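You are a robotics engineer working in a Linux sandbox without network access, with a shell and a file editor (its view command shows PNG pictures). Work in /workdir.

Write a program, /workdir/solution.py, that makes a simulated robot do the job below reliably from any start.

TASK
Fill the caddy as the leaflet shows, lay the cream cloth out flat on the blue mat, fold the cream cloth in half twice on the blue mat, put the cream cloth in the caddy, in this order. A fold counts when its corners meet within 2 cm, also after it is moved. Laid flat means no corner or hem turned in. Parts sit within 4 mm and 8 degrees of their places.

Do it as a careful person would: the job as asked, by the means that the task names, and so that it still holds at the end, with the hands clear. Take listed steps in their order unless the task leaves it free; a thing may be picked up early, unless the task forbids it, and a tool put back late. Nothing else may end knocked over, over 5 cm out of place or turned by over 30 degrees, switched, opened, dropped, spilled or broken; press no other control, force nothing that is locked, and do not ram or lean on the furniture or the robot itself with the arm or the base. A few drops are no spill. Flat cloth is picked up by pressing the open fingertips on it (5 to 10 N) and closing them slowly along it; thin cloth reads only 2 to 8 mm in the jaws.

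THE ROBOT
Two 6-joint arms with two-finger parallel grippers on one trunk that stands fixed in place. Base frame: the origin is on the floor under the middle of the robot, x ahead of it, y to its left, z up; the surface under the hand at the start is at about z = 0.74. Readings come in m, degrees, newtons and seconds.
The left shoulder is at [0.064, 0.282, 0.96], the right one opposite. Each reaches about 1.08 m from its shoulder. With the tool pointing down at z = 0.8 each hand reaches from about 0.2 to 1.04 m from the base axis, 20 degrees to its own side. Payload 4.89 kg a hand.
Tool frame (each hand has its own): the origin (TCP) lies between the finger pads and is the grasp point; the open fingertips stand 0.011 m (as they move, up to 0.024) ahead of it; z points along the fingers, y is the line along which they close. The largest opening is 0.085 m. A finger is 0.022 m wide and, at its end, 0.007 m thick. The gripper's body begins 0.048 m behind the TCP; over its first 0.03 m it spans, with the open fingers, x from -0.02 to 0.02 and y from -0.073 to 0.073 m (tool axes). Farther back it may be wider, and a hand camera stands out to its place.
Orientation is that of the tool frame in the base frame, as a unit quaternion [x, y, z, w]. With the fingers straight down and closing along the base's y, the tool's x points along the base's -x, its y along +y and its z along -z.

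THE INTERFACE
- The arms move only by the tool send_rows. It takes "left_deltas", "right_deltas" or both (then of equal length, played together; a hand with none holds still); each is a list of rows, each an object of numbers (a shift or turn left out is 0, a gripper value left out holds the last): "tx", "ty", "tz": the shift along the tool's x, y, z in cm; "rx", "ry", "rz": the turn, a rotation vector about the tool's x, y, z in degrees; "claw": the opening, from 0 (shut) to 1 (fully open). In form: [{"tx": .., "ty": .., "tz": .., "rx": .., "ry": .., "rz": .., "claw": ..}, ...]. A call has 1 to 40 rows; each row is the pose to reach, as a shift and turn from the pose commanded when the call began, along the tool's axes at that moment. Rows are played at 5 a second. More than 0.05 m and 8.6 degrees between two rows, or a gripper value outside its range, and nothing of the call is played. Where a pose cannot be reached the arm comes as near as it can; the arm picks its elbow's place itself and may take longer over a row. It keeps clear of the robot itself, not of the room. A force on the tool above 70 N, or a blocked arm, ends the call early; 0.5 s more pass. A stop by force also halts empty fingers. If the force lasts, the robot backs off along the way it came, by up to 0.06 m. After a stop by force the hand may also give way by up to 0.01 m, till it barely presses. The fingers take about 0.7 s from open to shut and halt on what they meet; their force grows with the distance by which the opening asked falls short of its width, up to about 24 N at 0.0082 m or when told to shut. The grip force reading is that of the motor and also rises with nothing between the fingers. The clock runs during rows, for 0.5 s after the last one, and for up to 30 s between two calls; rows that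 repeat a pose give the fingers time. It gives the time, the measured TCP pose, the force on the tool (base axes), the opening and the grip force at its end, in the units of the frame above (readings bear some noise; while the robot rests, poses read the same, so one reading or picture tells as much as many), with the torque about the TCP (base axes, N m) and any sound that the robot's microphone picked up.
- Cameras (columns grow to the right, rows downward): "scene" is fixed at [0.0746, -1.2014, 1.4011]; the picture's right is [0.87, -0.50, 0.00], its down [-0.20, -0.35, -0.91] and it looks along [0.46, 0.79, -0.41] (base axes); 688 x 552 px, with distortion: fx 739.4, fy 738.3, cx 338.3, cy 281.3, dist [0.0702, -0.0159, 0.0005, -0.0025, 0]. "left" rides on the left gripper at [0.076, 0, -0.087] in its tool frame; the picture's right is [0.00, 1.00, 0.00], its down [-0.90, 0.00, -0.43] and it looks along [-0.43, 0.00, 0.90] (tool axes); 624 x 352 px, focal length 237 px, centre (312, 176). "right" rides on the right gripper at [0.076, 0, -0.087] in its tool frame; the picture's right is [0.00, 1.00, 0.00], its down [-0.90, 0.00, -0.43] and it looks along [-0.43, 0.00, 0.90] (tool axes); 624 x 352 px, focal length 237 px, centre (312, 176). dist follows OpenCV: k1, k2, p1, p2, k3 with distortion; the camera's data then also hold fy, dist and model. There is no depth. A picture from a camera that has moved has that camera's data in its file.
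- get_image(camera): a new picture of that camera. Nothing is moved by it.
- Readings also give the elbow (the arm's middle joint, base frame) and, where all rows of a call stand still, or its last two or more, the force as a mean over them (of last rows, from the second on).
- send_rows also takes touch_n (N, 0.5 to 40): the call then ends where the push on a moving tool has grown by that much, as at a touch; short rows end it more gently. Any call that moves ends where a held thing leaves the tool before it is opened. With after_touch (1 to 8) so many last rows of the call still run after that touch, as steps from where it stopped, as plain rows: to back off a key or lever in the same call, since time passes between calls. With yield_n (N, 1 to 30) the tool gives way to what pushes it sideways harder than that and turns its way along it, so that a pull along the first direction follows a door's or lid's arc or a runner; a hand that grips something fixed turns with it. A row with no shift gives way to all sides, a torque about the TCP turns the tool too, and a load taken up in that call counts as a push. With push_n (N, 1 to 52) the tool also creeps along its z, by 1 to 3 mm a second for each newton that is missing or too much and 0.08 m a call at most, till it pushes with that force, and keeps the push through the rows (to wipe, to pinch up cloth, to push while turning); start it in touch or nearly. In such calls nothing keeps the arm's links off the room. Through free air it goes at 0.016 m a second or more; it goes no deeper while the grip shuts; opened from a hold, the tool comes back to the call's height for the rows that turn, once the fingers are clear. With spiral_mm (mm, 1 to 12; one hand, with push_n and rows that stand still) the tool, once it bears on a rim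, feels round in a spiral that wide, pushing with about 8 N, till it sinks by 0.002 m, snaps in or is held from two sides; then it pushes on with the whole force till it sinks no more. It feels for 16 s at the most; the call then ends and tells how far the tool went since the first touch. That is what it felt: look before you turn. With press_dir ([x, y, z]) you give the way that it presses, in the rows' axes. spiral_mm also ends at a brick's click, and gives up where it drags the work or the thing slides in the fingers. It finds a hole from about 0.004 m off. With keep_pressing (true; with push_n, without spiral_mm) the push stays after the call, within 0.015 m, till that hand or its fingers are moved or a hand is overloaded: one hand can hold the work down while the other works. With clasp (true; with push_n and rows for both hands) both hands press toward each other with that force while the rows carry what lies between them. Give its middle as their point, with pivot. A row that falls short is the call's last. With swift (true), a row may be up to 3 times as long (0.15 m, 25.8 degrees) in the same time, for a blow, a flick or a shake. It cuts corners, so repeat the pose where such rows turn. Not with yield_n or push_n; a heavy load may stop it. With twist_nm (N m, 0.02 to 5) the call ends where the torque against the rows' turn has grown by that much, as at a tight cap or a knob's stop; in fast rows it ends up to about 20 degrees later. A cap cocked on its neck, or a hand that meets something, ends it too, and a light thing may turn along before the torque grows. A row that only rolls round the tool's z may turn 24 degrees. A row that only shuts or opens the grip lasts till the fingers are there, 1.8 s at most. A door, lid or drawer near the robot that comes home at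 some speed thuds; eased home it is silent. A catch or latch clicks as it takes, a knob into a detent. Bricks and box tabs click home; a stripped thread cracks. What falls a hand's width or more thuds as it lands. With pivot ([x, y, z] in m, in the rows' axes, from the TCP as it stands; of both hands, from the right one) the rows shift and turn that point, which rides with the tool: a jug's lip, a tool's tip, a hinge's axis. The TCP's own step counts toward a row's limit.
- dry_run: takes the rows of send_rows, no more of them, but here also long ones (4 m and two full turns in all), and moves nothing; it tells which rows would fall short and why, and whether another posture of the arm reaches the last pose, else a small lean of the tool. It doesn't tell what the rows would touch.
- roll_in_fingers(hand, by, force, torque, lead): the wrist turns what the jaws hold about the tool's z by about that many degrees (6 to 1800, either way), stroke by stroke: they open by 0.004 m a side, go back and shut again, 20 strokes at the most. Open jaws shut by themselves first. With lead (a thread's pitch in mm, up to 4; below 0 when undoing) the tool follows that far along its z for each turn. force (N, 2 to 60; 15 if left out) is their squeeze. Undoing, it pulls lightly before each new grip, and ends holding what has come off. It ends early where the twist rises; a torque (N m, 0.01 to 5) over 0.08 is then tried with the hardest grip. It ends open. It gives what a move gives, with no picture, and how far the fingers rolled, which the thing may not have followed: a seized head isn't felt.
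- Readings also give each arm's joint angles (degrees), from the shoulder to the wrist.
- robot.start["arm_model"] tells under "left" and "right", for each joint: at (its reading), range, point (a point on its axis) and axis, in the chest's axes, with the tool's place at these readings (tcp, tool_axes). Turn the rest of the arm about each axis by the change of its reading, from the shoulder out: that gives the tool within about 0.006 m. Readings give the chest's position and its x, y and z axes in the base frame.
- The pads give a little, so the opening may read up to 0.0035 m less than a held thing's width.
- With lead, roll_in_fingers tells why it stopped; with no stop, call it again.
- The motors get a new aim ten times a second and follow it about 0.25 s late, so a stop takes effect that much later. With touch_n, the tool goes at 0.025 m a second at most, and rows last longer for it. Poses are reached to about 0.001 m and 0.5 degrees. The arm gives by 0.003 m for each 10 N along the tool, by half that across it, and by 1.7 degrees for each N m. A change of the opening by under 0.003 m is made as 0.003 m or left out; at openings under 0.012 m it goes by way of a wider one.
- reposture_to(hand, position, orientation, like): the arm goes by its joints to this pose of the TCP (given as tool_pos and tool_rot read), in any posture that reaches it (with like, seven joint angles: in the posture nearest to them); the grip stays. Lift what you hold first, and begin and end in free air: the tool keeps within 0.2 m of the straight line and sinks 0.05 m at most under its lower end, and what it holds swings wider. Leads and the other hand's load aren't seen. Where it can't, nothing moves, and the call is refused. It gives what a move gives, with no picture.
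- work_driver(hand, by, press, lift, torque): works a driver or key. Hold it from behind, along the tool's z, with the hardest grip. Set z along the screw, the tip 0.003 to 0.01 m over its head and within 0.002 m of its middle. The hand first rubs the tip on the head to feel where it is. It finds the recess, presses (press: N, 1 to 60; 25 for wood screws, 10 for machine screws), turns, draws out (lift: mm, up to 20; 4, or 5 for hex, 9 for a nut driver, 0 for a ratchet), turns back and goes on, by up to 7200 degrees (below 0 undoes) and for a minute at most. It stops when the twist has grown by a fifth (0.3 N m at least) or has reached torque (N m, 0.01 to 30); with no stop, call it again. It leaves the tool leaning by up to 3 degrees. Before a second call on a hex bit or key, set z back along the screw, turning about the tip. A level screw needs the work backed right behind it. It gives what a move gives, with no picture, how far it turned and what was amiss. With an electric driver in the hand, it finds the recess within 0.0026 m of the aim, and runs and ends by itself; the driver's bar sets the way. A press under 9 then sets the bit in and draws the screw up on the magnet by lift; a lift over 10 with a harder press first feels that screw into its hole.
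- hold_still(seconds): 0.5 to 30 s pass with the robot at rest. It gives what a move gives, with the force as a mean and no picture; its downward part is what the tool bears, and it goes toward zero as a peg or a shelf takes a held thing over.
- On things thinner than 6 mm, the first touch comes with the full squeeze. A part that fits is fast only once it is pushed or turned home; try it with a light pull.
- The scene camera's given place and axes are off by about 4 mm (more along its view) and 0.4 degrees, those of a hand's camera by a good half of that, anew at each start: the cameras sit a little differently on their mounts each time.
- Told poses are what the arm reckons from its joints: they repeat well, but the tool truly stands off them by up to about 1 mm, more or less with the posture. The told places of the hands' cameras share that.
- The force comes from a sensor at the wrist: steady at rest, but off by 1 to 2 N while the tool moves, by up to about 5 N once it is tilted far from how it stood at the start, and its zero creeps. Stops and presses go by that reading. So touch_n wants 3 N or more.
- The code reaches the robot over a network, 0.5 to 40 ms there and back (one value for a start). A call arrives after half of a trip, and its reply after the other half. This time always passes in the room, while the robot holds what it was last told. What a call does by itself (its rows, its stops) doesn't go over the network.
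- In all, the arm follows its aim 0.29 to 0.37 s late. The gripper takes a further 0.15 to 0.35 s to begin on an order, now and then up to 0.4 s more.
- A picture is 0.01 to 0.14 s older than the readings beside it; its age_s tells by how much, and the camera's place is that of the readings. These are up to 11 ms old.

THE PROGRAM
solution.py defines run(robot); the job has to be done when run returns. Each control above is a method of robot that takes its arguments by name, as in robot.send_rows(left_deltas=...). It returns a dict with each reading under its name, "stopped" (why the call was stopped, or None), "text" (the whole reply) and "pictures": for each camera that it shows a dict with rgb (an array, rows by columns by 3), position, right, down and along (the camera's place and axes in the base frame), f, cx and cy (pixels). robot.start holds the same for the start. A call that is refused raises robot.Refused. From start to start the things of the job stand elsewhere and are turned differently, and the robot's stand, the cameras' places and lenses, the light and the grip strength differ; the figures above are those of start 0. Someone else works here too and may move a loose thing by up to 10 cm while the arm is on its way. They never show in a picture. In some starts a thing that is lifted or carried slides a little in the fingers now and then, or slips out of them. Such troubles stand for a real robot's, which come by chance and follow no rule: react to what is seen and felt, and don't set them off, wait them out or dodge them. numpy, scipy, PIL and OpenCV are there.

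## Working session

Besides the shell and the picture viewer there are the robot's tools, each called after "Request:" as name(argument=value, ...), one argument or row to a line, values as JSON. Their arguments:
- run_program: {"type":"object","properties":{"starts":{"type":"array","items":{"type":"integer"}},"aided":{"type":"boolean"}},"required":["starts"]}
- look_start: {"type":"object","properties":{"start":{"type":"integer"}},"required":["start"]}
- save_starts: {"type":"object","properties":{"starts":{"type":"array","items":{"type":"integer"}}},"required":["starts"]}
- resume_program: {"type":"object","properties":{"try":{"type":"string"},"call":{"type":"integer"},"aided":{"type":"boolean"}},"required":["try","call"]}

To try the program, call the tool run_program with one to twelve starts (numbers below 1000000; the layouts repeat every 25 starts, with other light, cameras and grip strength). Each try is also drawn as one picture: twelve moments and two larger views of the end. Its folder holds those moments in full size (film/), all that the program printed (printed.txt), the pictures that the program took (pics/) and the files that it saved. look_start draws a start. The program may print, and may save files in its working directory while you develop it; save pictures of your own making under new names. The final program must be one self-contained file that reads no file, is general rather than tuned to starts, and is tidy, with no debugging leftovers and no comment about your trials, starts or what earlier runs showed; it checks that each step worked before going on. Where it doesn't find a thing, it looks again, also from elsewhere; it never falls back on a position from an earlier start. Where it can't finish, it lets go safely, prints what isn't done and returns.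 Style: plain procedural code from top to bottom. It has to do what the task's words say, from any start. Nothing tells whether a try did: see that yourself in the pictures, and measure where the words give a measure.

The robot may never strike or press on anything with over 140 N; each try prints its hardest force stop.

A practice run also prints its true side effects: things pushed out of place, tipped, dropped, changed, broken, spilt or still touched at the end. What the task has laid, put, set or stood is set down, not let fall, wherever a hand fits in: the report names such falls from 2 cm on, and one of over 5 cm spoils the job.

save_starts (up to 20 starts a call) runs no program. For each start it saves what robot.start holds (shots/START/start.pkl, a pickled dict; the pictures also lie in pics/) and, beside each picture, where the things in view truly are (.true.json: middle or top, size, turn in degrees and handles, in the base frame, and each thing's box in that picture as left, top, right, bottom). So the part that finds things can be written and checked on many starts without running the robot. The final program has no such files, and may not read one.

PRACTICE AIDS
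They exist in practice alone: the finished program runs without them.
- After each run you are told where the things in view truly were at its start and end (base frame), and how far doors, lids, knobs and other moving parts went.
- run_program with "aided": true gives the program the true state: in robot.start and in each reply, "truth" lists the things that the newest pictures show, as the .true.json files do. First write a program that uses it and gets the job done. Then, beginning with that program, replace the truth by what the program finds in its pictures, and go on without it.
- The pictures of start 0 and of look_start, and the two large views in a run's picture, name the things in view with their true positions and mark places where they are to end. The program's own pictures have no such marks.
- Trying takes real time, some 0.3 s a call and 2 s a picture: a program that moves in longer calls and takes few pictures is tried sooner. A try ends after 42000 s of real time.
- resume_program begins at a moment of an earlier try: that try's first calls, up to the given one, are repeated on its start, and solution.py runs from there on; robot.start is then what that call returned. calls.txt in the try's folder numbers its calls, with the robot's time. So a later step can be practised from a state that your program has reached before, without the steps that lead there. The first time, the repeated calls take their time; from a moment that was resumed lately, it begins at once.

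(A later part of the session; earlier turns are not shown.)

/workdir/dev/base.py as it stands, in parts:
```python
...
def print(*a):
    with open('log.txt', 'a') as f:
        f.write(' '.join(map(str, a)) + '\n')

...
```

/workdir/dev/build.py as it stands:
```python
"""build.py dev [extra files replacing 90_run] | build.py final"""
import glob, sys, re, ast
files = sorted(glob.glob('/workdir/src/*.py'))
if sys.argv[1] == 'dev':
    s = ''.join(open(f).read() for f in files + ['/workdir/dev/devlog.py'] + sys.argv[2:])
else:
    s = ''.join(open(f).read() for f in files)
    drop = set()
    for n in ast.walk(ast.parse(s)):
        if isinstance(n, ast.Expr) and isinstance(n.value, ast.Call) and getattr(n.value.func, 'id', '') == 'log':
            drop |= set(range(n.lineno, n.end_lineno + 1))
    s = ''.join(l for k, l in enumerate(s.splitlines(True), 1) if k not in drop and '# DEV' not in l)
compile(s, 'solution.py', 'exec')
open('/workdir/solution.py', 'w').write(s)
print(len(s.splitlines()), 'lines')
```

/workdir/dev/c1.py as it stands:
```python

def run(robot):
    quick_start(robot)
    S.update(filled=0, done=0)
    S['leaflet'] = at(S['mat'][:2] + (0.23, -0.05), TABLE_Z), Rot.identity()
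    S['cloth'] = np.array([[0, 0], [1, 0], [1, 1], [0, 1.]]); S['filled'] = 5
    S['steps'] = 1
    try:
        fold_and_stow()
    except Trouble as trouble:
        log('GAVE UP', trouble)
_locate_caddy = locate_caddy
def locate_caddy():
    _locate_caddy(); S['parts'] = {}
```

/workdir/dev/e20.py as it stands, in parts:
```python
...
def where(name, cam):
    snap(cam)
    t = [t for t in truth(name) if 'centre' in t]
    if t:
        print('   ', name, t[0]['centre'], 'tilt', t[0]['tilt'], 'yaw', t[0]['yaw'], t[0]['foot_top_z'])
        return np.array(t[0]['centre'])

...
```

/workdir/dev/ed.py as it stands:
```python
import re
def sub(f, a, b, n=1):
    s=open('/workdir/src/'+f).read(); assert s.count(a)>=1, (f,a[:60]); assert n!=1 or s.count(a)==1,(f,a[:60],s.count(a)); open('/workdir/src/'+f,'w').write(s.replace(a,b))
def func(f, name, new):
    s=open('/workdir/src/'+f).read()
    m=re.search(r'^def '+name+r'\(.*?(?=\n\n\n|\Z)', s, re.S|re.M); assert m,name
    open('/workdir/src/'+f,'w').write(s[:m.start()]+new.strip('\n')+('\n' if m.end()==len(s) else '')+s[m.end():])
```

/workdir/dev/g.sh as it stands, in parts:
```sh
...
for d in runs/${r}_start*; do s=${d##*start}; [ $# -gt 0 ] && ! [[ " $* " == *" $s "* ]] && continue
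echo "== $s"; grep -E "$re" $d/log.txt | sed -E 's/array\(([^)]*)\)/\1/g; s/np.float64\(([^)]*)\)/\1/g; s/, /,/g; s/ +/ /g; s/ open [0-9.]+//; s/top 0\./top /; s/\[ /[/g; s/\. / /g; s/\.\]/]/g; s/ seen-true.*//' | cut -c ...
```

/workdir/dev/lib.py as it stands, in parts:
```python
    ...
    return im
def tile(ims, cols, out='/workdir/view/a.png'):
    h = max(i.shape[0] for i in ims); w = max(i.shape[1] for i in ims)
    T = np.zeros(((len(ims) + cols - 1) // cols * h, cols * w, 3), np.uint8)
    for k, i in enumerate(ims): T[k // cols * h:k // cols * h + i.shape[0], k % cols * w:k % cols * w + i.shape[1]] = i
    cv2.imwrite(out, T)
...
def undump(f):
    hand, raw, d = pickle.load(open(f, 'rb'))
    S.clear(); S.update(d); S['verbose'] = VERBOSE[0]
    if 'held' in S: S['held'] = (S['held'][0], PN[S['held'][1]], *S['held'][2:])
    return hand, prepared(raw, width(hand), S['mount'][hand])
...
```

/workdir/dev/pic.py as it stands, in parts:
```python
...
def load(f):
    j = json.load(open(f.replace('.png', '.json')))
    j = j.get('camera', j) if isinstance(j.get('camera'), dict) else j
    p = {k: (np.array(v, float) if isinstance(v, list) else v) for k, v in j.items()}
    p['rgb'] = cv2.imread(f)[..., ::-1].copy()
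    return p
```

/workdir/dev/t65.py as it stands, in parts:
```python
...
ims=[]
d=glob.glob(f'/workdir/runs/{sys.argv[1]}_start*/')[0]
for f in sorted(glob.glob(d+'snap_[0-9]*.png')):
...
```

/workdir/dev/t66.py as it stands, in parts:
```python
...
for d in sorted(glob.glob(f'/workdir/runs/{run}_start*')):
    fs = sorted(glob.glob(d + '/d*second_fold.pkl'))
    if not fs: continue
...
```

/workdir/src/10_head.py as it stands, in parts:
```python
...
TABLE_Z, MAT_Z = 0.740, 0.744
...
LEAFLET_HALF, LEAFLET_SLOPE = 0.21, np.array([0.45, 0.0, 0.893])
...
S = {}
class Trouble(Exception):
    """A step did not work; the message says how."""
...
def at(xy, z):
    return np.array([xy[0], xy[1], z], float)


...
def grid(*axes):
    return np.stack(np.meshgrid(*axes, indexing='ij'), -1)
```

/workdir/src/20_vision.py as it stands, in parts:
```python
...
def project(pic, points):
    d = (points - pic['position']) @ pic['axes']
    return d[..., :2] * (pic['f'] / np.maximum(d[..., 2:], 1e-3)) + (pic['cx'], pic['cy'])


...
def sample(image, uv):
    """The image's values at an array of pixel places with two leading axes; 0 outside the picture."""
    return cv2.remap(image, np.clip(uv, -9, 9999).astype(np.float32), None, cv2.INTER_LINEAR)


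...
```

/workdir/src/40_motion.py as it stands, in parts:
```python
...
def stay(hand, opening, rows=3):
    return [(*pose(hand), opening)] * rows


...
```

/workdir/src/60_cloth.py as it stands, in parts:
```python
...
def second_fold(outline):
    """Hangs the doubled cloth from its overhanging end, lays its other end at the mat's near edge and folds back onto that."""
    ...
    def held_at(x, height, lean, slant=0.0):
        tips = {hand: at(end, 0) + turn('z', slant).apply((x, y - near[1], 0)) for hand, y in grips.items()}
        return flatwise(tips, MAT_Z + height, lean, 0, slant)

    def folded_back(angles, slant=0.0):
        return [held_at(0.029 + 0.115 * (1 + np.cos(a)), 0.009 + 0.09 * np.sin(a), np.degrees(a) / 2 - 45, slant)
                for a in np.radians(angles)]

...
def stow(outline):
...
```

```bash
cd /workdir; for s in 216 221 227 228; do echo "== $s"; awk '/STEP lay_flat/{f=1} /STEP first_fold/{f=0} f' runs/101_start$s/log.txt | grep -E "STEP|cloth|lacks|hang" | sed -E 's/array\(([^)]*)\)/\1/g; s/, /,/g; s/ +/ /g; s/ seen-true.*//' | cut -c1-190; done
```

```text
== 216
 294.8 STEP lay_flat
 313.6 hang [(0.002,23.2),(0.002,27.7)] true [[-182,-162,26],[-142,-170,245],[-154,164,226],[-176,177,30]] open 0.12 top 1.009 sides 223 335 198 339
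 326.4 cloth 0.07478 true [[-103,-164,1],[119,-179,3],[132,154,3],[-91,176,1]] open 0.82 top 0.757 sides 223 333 224 340
 343.1 cloth 0.07509 true [[-167,-166,1],[56,-173,3],[57,161,3],[-167,175,1]] open 0.83 top 0.757 sides 223 334 224 341
 343.1 lacks [56 58 62 57 57 58 61 58 54 60 57 2 5 5 4 2 0 2 5 7 1 9]
 343.1 STEP lay_flat
 365.1 cloth 0.09338 true [[-160,-163,1],[120,-170,2],[117,170,3],[-163,177,1]] open 1.0 top 0.748 sides 280 340 280 340
 365.1 lacks [ 0 5 9 5 3 4 8 4 -1 3 1 2 5 4 0 -1 1 6 8 3 1 3]
 365.1 lacks [ 0 5 9 5 3 4 8 4 -1 3 1 2 5 4 0 -1 1 6 8 3 1 3]
== 221
 311.2 STEP lay_flat
 330.6 hang [(0.002,32.6),(0.002,29.3)] true [[-171,-157,23],[-158,-168,224],[-158,168,229],[-174,184,29]] open 0.1 top 1.01 sides 202 336 201 341
 343.3 cloth 0.08004 true [[-109,-162,1],[130,-168,1],[130,165,1],[-110,179,1]] open 0.86 top 0.774 sides 239 333 240 341
 360.6 cloth 0.09359 true [[-167,-162,1],[114,-167,1],[113,168,1],[-168,179,1]] open 1.0 top 0.758 sides 281 335 281 341
 360.6 lacks [ 1 4 9 8 11 10 11 6 -2 2 0 -2 1 1 -3 -5 -3 2 5 4 -3 5]
 360.6 STEP lay_flat
 380.9 cloth 0.09365 true [[-164,-161,1],[118,-168,1],[118,168,1],[-164,180,1]] open 1.0 top 0.758 sides 282 336 282 341
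 380.9 lacks [ 0 5 9 8 11 13 11 5 -1 1 0 -1 1 0 -4 -5 -4 1 4 2 -3 3]
 399.0 hang [(0.002,33.1),(0.0017,33.)] true [[-200,-159,26],[-157,-167,224],[-160,166,224],[-203,181,29]] open 0.17 top 1.007 sides 203 333 200 340
 411.3 cloth 0.07984 true [[-108,-162,1],[129,-169,1],[129,167,1],[-109,179,1]] open 0.86 top 0.775 sides 237 336 238 341
 429.9 cloth 0.095 true [[-169,-162,1],[111,-170,1],[112,169,1],[-168,179,1]] open 1.0 top 0.749 sides 280 339 280 341
 429.9 lacks [ 1 3 7 3 0 2 6 3 -2 3 1 -2 1 0 -3 -6 -3 2 3 2 -3 1]
== 227
 295.0 STEP lay_flat
 312.3 cloth 0.08237 true [[-98,210,-3],[118,220,-3],[118,555,-3],[-159,519,-1]] open 0.91 top 0.76 sides 216 335 279 315
 312.3 lacks [55 47 37 20 9 11 10 5 2 68 4 23 24 21 18 17 18 22 26 13 26 7]
 331.1 hang [(0.0016,34.9),(0.0024,43.1)] true [[-164,-182,84],[-165,-167,226],[-151,171,239],[-167,148,29]] open 0.13 top 1.007 PAIRS [ 1. -15.] [-16. -23.]
 343.5 cloth 0.07323 true [[-42,-190,1],[145,-163,1],[129,167,1],[-109,143,3]] open 0.79 top 0.776 sides 189 330 239 340
 359.7 cloth 0.09182 true [[-170,-182,1],[105,-195,1],[112,142,1],[-163,151,4]] open 1.0 top 0.754 sides 275 337 275 333
 359.7 lacks [ 4 7 12 6 1 4 7 5 2 8 4 8 11 9 3 1 3 10 14 6 9 5]
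 359.7 STEP lay_flat
 380.6 cloth 0.0918 true [[-148,-174,1],[121,-172,1],[117,168,1],[-162,160,4]] open 1.0 top 0.752 sides 269 340 279 334
 380.6 lacks [10 11 13 8 0 4 6 2 -1 13 0 7 11 8 5 1 3 9 11 4 8 3]
 399.5 hang [(0.0016,38.5),(0.002,33.4)] true [[-183,-160,27],[-152,-169,229],[-160,169,223],[-201,173,28]] open 0.12 top 1.009 sides 205 338 199 333
 412.1 cloth 0.079 true [[-107,-164,1],[129,-169,1],[130,166,1],[-109,174,3]] open 0.86 top 0.775 sides 236 335 239 338
 429.4 cloth 0.09304 true [[-167,-163,1],[112,-170,1],[113,166,1],[-166,176,3]] open 1.0 top 0.749 sides 279 336 279 339
 429.4 lacks [ 2 6 10 5 2 3 7 4 0 5 1 3 6 5 1 -1 3 8 8 5 3 6]
== 228
 287.4 STEP lay_flat
 305.9 cloth 0.08964 true [[-148,220,-3],[119,220,-3],[120,555,-3],[-159,548,-1]] open 0.98 top 0.752 sides 267 335 279 328
 305.9 lacks [12 13 17 12 3 7 9 6 2 19 4 13 13 12 7 5 7 11 16 10 11 8]
 326.8 hang [(0.0021,32.),(0.0016,30.1)] true [[-173,-171,44],[-146,-159,268],[-159,167,223],[-185,163,28]] open 0.14 top 1.012 sides 226 329 197 335
 339.9 cloth 0.0771 true [[-89,-174,1],[142,-166,1],[116,168,1],[-107,160,3]] open 0.85 top 0.769 sides 231 335 223 334
 356.0 cloth 0.09281 true [[-169,-173,1],[105,-181,1],[115,154,1],[-163,166,2]] open 1.0 top 0.749 sides 274 335 278 339
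 356.0 lacks [ 5 6 10 6 3 5 9 5 2 9 2 2 4 4 0 -1 1 6 11 6 1 6]
 356.0 STEP lay_flat
 377.2 cloth 0.09285 true [[-155,-170,1],[121,-169,1],[117,169,1],[-162,166,2]] open 1.0 top 0.749 sides 276 338 279 336
 377.2 lacks [ 2 5 9 6 0 4 6 2 0 7 2 5 9 7 3 2 3 7 10 4 4 4]
 395.8 hang [(0.0021,31.7),(0.0016,31.9)] true [[-187,-160,27],[-152,-169,230],[-159,169,224],[-191,174,29]] open 0.13 top 1.008 sides 206 338 198 334
 407.7 cloth 0.07858 true [[-109,-164,1],[127,-168,1],[129,165,1],[-109,173,3]] open 0.86 top 0.772 sides 236 333 238 337
 423.6 cloth 0.09309 true [[-167,-163,1],[110,-171,1],[114,165,1],[-164,175,4]] open 1.0 top 0.75 sides 277 336 278 338
 423.6 lacks [ 3 5 10 5 1 4 7 3 0 6 2 2 4 4 1 0 2 6 8 5 2 6]
```

```bash
cd /workdir; cat dev/t51.py; cat dev/t62.py; cat dev/sum.py
```

```text
# t51.py cols scale run/start k0 k1 ...: top-down mosaics of see_cloth pairs
exec(open('/workdir/dev/lib.py').read())
ims=[]; sc=float(sys.argv[2])
for arg in sys.argv[3:]:
    d,sel=arg.split(':')
    fs=sorted(glob.glob(f'/workdir/runs/{d}/d*see_cloth.pkl'))
    for k in map(int,sel.split(',')):
        if 2*k+1>=len(fs): continue
        ps=[undump(f)[1] for f in fs[2*k:2*k+2]]
        c=S['mat'][:2]+((0,0.3) if k==0 else (0,0))
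        pts=at(c,MAT_Z)+grid(np.arange(0.2,-0.24,-0.001/sc),np.arange(0.22,-0.22,-0.001/sc),[0.001])[:,:,0]
        im=[sample(p['rgb'],project(p,pts)) for p in ps]
        dist=[np.linalg.norm(pts-p['position'],axis=-1)+(sample(p['clear'],project(p,pts))<.99) for p in ps]
        im=np.where((dist[0]<dist[1])[...,None],im[0],im[1])
        top=np.percentile(im,97); im=np.clip(im/top,0,1.1)**2*225
        ims.append(np.uint8(np.clip(im[...,::-1],0,255)).copy()); cv2.putText(ims[-1],f'{d[:3]} {d[9:]} #{k}',(5,15),0,.5,(0,255,0))
tile(ims,int(sys.argv[1]))
# t62.py cols run [starts]: bin pictures
exec(open('/workdir/dev/lib.py').read())
ims=[]; sc=1.4
ds=[f'/workdir/runs/{sys.argv[2]}_start{s}' for s in sys.argv[3:]] or sorted(glob.glob(f'/workdir/runs/{sys.argv[2]}_start*'),key=lambda d:int(d.split('start')[-1]))
for d in ds:
    f=sorted(glob.glob(f'{d}/pics/*_right.png'))[-1]
    p=load(f)
    c=p['position'][:2]+(0.03,0)
    pts=at(c,MAT_Z)+grid(np.arange(0.12,-0.11,-0.001/sc),np.arange(0.125,-0.125,-0.001/sc),[0.003])[:,:,0]
    im=sample(p['rgb'],project(p,pts))
    top=np.percentile(im,97); im=np.clip(im/top,0,1.1)**2*225
    ims.append(np.uint8(np.clip(im[...,::-1],0,255)).copy()); cv2.putText(ims[-1],os.path.basename(d),(5,15),0,.5,(0,255,0))
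tile(ims,int(sys.argv[1]))
import sys,glob,re
r=sys.argv[1]
for d in sorted(glob.glob(f'/workdir/runs/{r}_start*'), key=lambda d:int(d.split('start')[-1])):
    out=[]
    for l in open(d+'/log.txt'):
        if 'STEP' in l: out.append('|'+l.split()[-1][:6])
        elif 'TROUBLE' in l: out.append('!'+l.split('TROUBLE')[1].split('[')[0].strip()[:40])
        elif 'GAVE' in l: out.append('GAVEUP')
        elif 'SETTLED' in l: out.append('~')
        elif 'SPREAD' in l: out.append(l.split()[1][:2]+re.search(r'SPREAD (\d+)',l).group(1))
        elif ' cloth ' in l and 'sides' in l: out.append('/'.join(re.search(r'sides (\d+) (\d+) (\d+) (\d+)',l).groups())+' t'+re.search(r'top 0.(\d+)',l).group(1)[1:])
        elif ' cloth ' in l and 'B-T' in l: out.append(re.sub(r'[ .]+',' ',l.split('B-T')[1].split('seen')[0].replace('near','').replace('far','')).strip().replace('[ ','[').replace(' ]',']'))
    print(d.split('start')[-1]+':',' '.join(out))
```

```bash
cd /workdir; cat > dev/t67.py <<'E'
# t67.py RUN: accepted flat state (from see_cloth dumps) and the bin (stow dump)
exec(open('/workdir/dev/lib.py').read())
flats, bins = [], []
def norm(im, text):
    im = np.clip(im / np.percentile(im, 97), 0, 1.1) ** 2 * 225
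    im = np.uint8(np.clip(im[..., ::-1], 0, 255)).copy(); cv2.putText(im, text, (5, 15), 0, .5, (0, 255, 0)); return im
for d in sorted(glob.glob(f'/workdir/runs/{sys.argv[1]}_start*')):
    k = int(os.path.basename(sorted(glob.glob(d + '/d*second_fold.pkl'))[-1])[1:4])
    ps = [undump(glob.glob(f'{d}/d{n:03d}_*.pkl')[0])[1] for n in (k - 4, k - 3)]
    sc = 0.85
    pts = S['mat'] + grid(np.arange(0.15, -0.2, -0.001 / sc), np.arange(0.2, -0.2, -0.001 / sc), [0.001])[:, :, 0]
    im = [sample(p['rgb'], project(p, pts)) for p in ps]
    dist = [np.linalg.norm(pts - p['position'], axis=-1) + (sample(p['clear'], project(p, pts)) < .99) for p in ps]
    flats.append(norm(np.where((dist[0] < dist[1])[..., None], im[0], im[1]), d[-3:]))
    p = undump(sorted(glob.glob(d + '/d*stow.pkl'))[-1])[1]
    sc = 1.15
    pts = at(S['caddy'][0], MAT_Z) + grid(np.arange(0.1, -0.16, -0.001 / sc), np.arange(0.14, -0.14, -0.001 / sc), [0.003])[:, :, 0]
    bins.append(norm(sample(p['rgb'], project(p, pts)), d[-3:]))
tile(flats, 4, '/workdir/view/a.png'); tile(bins, 4, '/workdir/view/b.png')
E
python3 dev/t67.py 101
```

```text
(no output)
```

View /workdir/view/a.png

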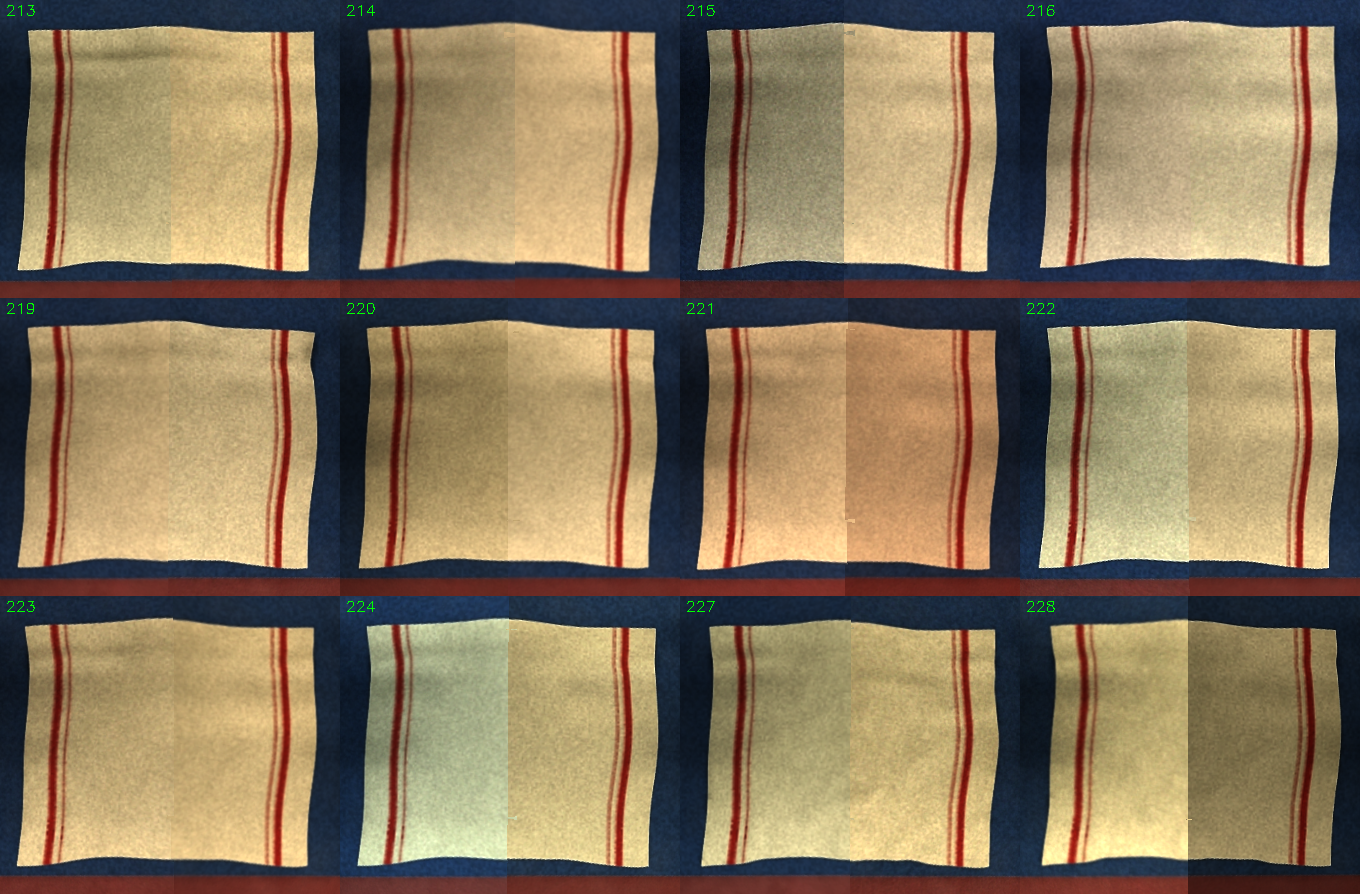

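View /workdir/view/b.png

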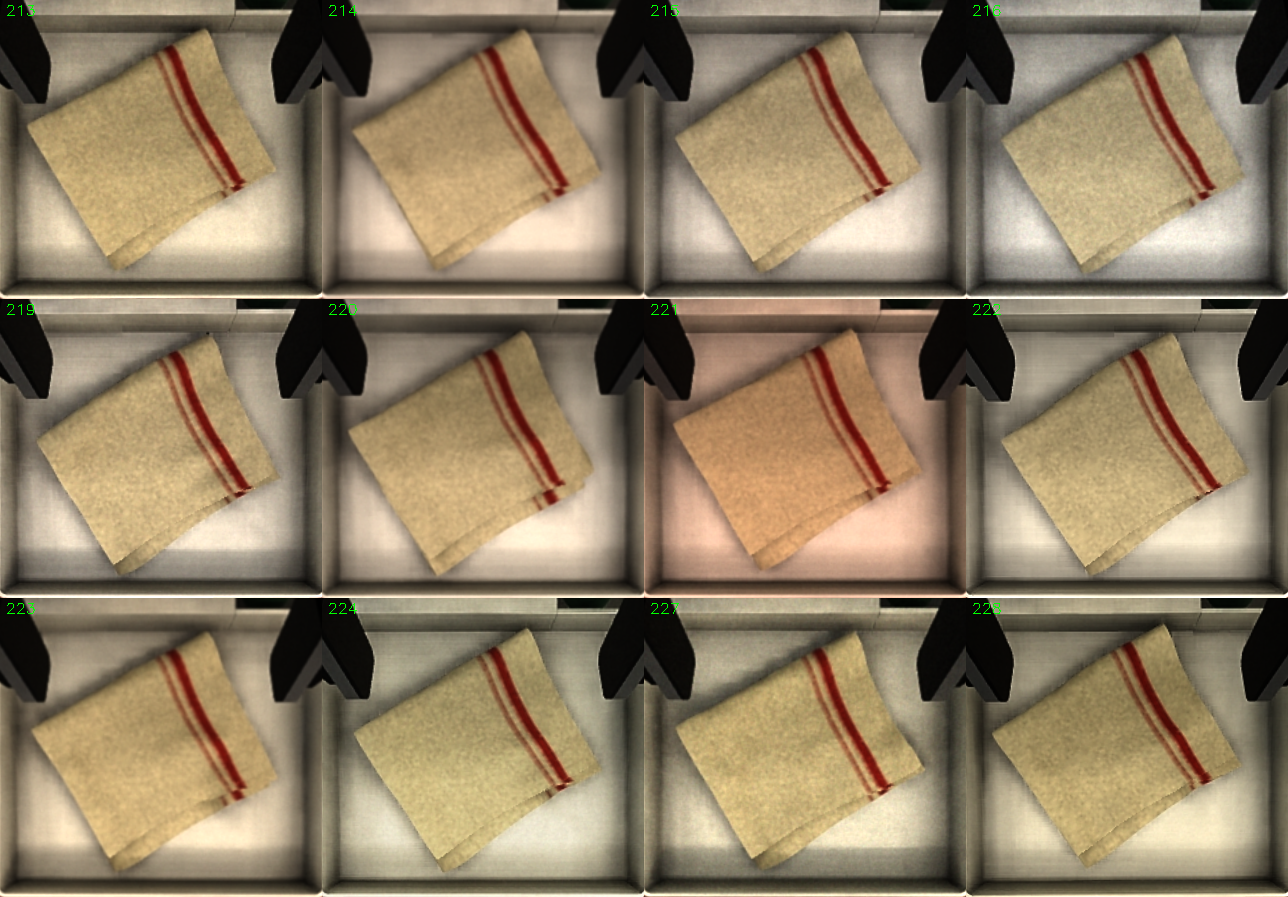

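```bash
cd /workdir; ls shots/0 shots/0/pics start0/pics 2>/dev/null | head -40; python3 - <<'E'
import json,glob
for f in sorted(glob.glob('/workdir/shots/0/pics/*.true.json')):
    print(f)
    T=json.load(open(f))
    T=T if isinstance(T,list) else T.get('things',T)
    for t in T:
        print('  ',json.dumps({k:v for k,v in t.items() if k!='box'})[:420])
    break
E
```

```text
shots/0:
pics
start.pkl

shots/0/pics:
000_left.json
000_left.png
000_left.true.json
000_right.json
000_right.png
000_right.true.json
000_scene.json
000_scene.png
000_scene.true.json

start0/pics:
000_left.json
000_left.png
000_right.json
000_right.png
000_scene.json
000_scene.png
/workdir/shots/0/pics/000_left.true.json
   {"name": "blue starch bottle", "centre": [0.763, 0.145, 0.803], "size": [0.042, 0.042, 0.126], "yaw": -95.0, "tilt": 0, "foot_top_z": [0.74, 0.866]}
   {"name": "yellow stain stick", "centre": [0.696, 0.334, 0.787], "size": [0.024, 0.024, 0.092], "yaw": -57.0, "tilt": 1, "foot_top_z": [0.74, 0.833]}
   {"name": "round clothes brush", "centre": [0.938, 0.296, 0.793], "size": [0.04, 0.04, 0.106], "yaw": -40.0, "tilt": 0, "foot_top_z": [0.74, 0.846]}
   {"name": "green lint roll", "centre": [0.872, 0.211, 0.79], "size": [0.046, 0.044, 0.1], "yaw": 38.0, "tilt": 0, "foot_top_z": [0.74, 0.84]}
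   {"name": "orange stopper", "centre": [0.758, 0.224, 0.752], "size": [0.047, 0.047, 0.025], "yaw": -1.0, "tilt": 0, "foot_top_z": [0.74, 0.765]}
   {"name": "cream cloth", "centre": [0.574, 0.237, 0.74], "corners": [[0.446, 0.09, 0.697], [0.691, 0.053, 0.745], [0.725, 0.392, 0.741], [0.449, 0.427, 0.741]], "top_z": 0.745, "own_corners": [[0.449, 0.427, 0.741], [0.446, 0.09, 0.697], [0.691, 0.053, 0.745], [0.725, 0.392, 0.741]], "lies_open": 0.99}
   {"name": "blue mat", "top": [0.675, -0.105, 0.744], "size": [0.42, 0.36], "yaw": -90.0}
   {"name": "caddy", "top": [0.623, -0.475, 0.744], "size": [0.248, 0.214], "yaw": -90.0}
   {"name": "caddy", "centre": [0.66, -0.475, 0.772], "size": [0.26, 0.3, 0.064], "yaw": -90.0, "tilt": 0, "foot_top_z": [0.74, 0.804]}
```

View /workdir/start0/pics/000_scene.png

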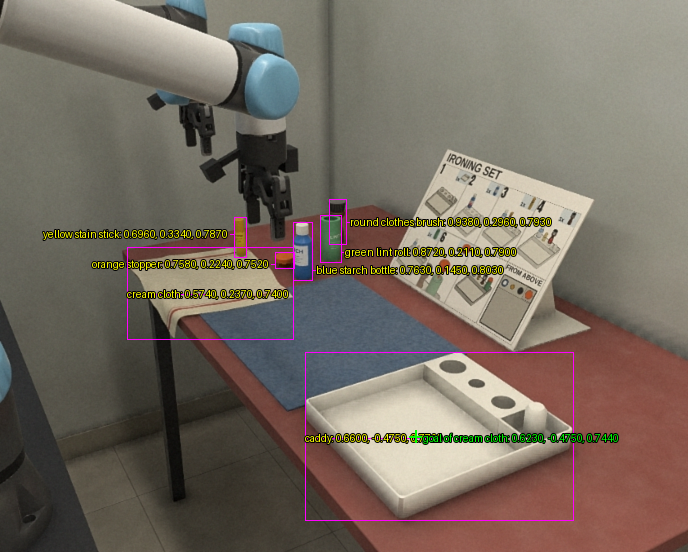

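```bash
cd /workdir; cat > dev/t68.py <<'E'
exec(open('/workdir/dev/lib.py').read())
ims = []
for d in sorted(glob.glob('/workdir/runs/096_start*') + glob.glob('/workdir/runs/101_start*')):
    undump(glob.glob(d + '/d011_*.pkl')[0]); place, rot = S['leaflet']
    best = None
    for f in sorted(glob.glob(d + '/d0[01]*.pkl')):
        hand, p = undump(f)
        s = 1.25
        g = grid(np.arange(0.30, -0.01, -0.001 / s), np.arange(0.22, -0.22, -0.001 / s))
        pts = place + rot.apply((g[..., :1] * LEAFLET_SLOPE + g[..., 1:] * (0, 1, 0)).reshape(-1, 3)).reshape(*g.shape[:2], 3)
        if 'd010' in f:
            im = sample(p['rgb'], project(p, pts))
            ims.append(np.uint8(np.clip(im[..., ::-1] / np.percentile(im, 95) * 235, 0, 255)).copy())
            cv2.putText(ims[-1], d[-3:], (5, 15), 0, .5, (0, 255, 0))
            break
tile([cv2.resize(i, None, fx=.62, fy=.62, interpolation=cv2.INTER_AREA) for i in ims], 5, '/workdir/view/a.png')
cv2.imwrite('/workdir/view/b.png', cv2.resize(ims[3], None, fx=1.6, fy=1.6, interpolation=cv2.INTER_CUBIC))
E
python3 dev/t68.py
```

```text
(no output)
```

View /workdir/view/a.png

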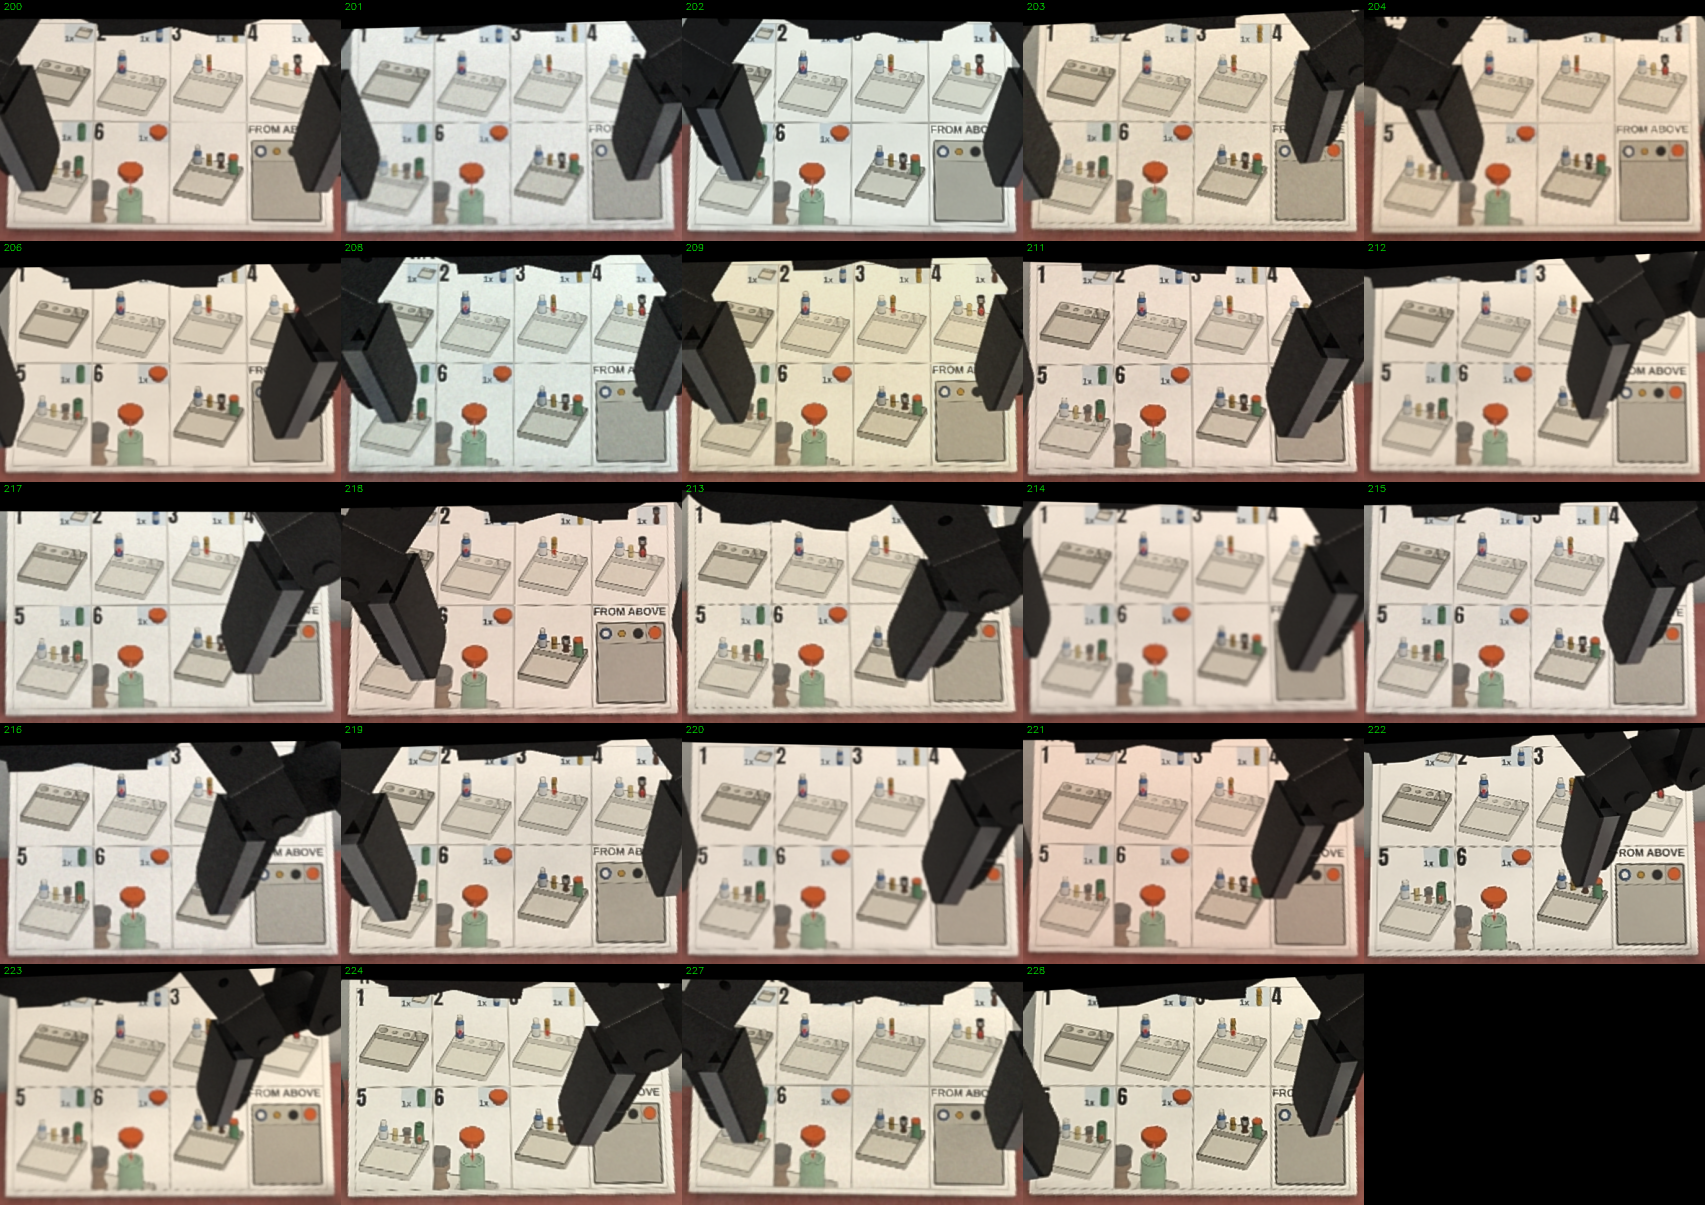

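```bash
cd /workdir; cat > /tmp/e.py <<'E'
exec(open('/workdir/dev/ed.py').read())
sub('60_cloth.py', "held_at(0.029 + 0.115", "held_at(0.027 + 0.115")
E
python3 /tmp/e.py; grep -n "held_at(0.027" src/60_cloth.py
cat > dev/c3.py <<'E'

LOSS = {230: ('lay_out', 'left', 7), 232: ('lay_out', 'right', 7), 233: ('first_fold', 'left', 6), 234: ('first_fold', 'right', 6),
        235: ('second_fold', 'left', 7), 236: ('second_fold', 'right', 7), 238: ('second_fold', 'right', 14), 239: ('take_folded', 'right', 3)}
_play, _check = play, check_hold
def check_hold(hands):
    _check(hands)
    import inspect
    loss = LOSS.get(int(os.getcwd().split('start')[-1]))
    if loss and not S.get('lost') and loss[0] in [f.function for f in inspect.stack()]:
        S['arm'] = loss
def play(paths, **options):
    loss = S.pop('arm', None)
    if loss:
        S['lost'] = True
        _play({h: p[:loss[2]] for h, p in paths.items()}, **options)
        _play({loss[1]: stay(loss[1], 0.02, 4)})
        raise Trouble('test: one hand was opened')
    return _play(paths, **options)
E
python3 dev/build.py dev dev/c1.py dev/c3.py
```

```text
251:        return [held_at(0.027 + 0.115 * (1 + np.cos(a)), 0.009 + 0.09 * np.sin(a), np.degrees(a) / 2 - 45, slant)
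1664 lines
```

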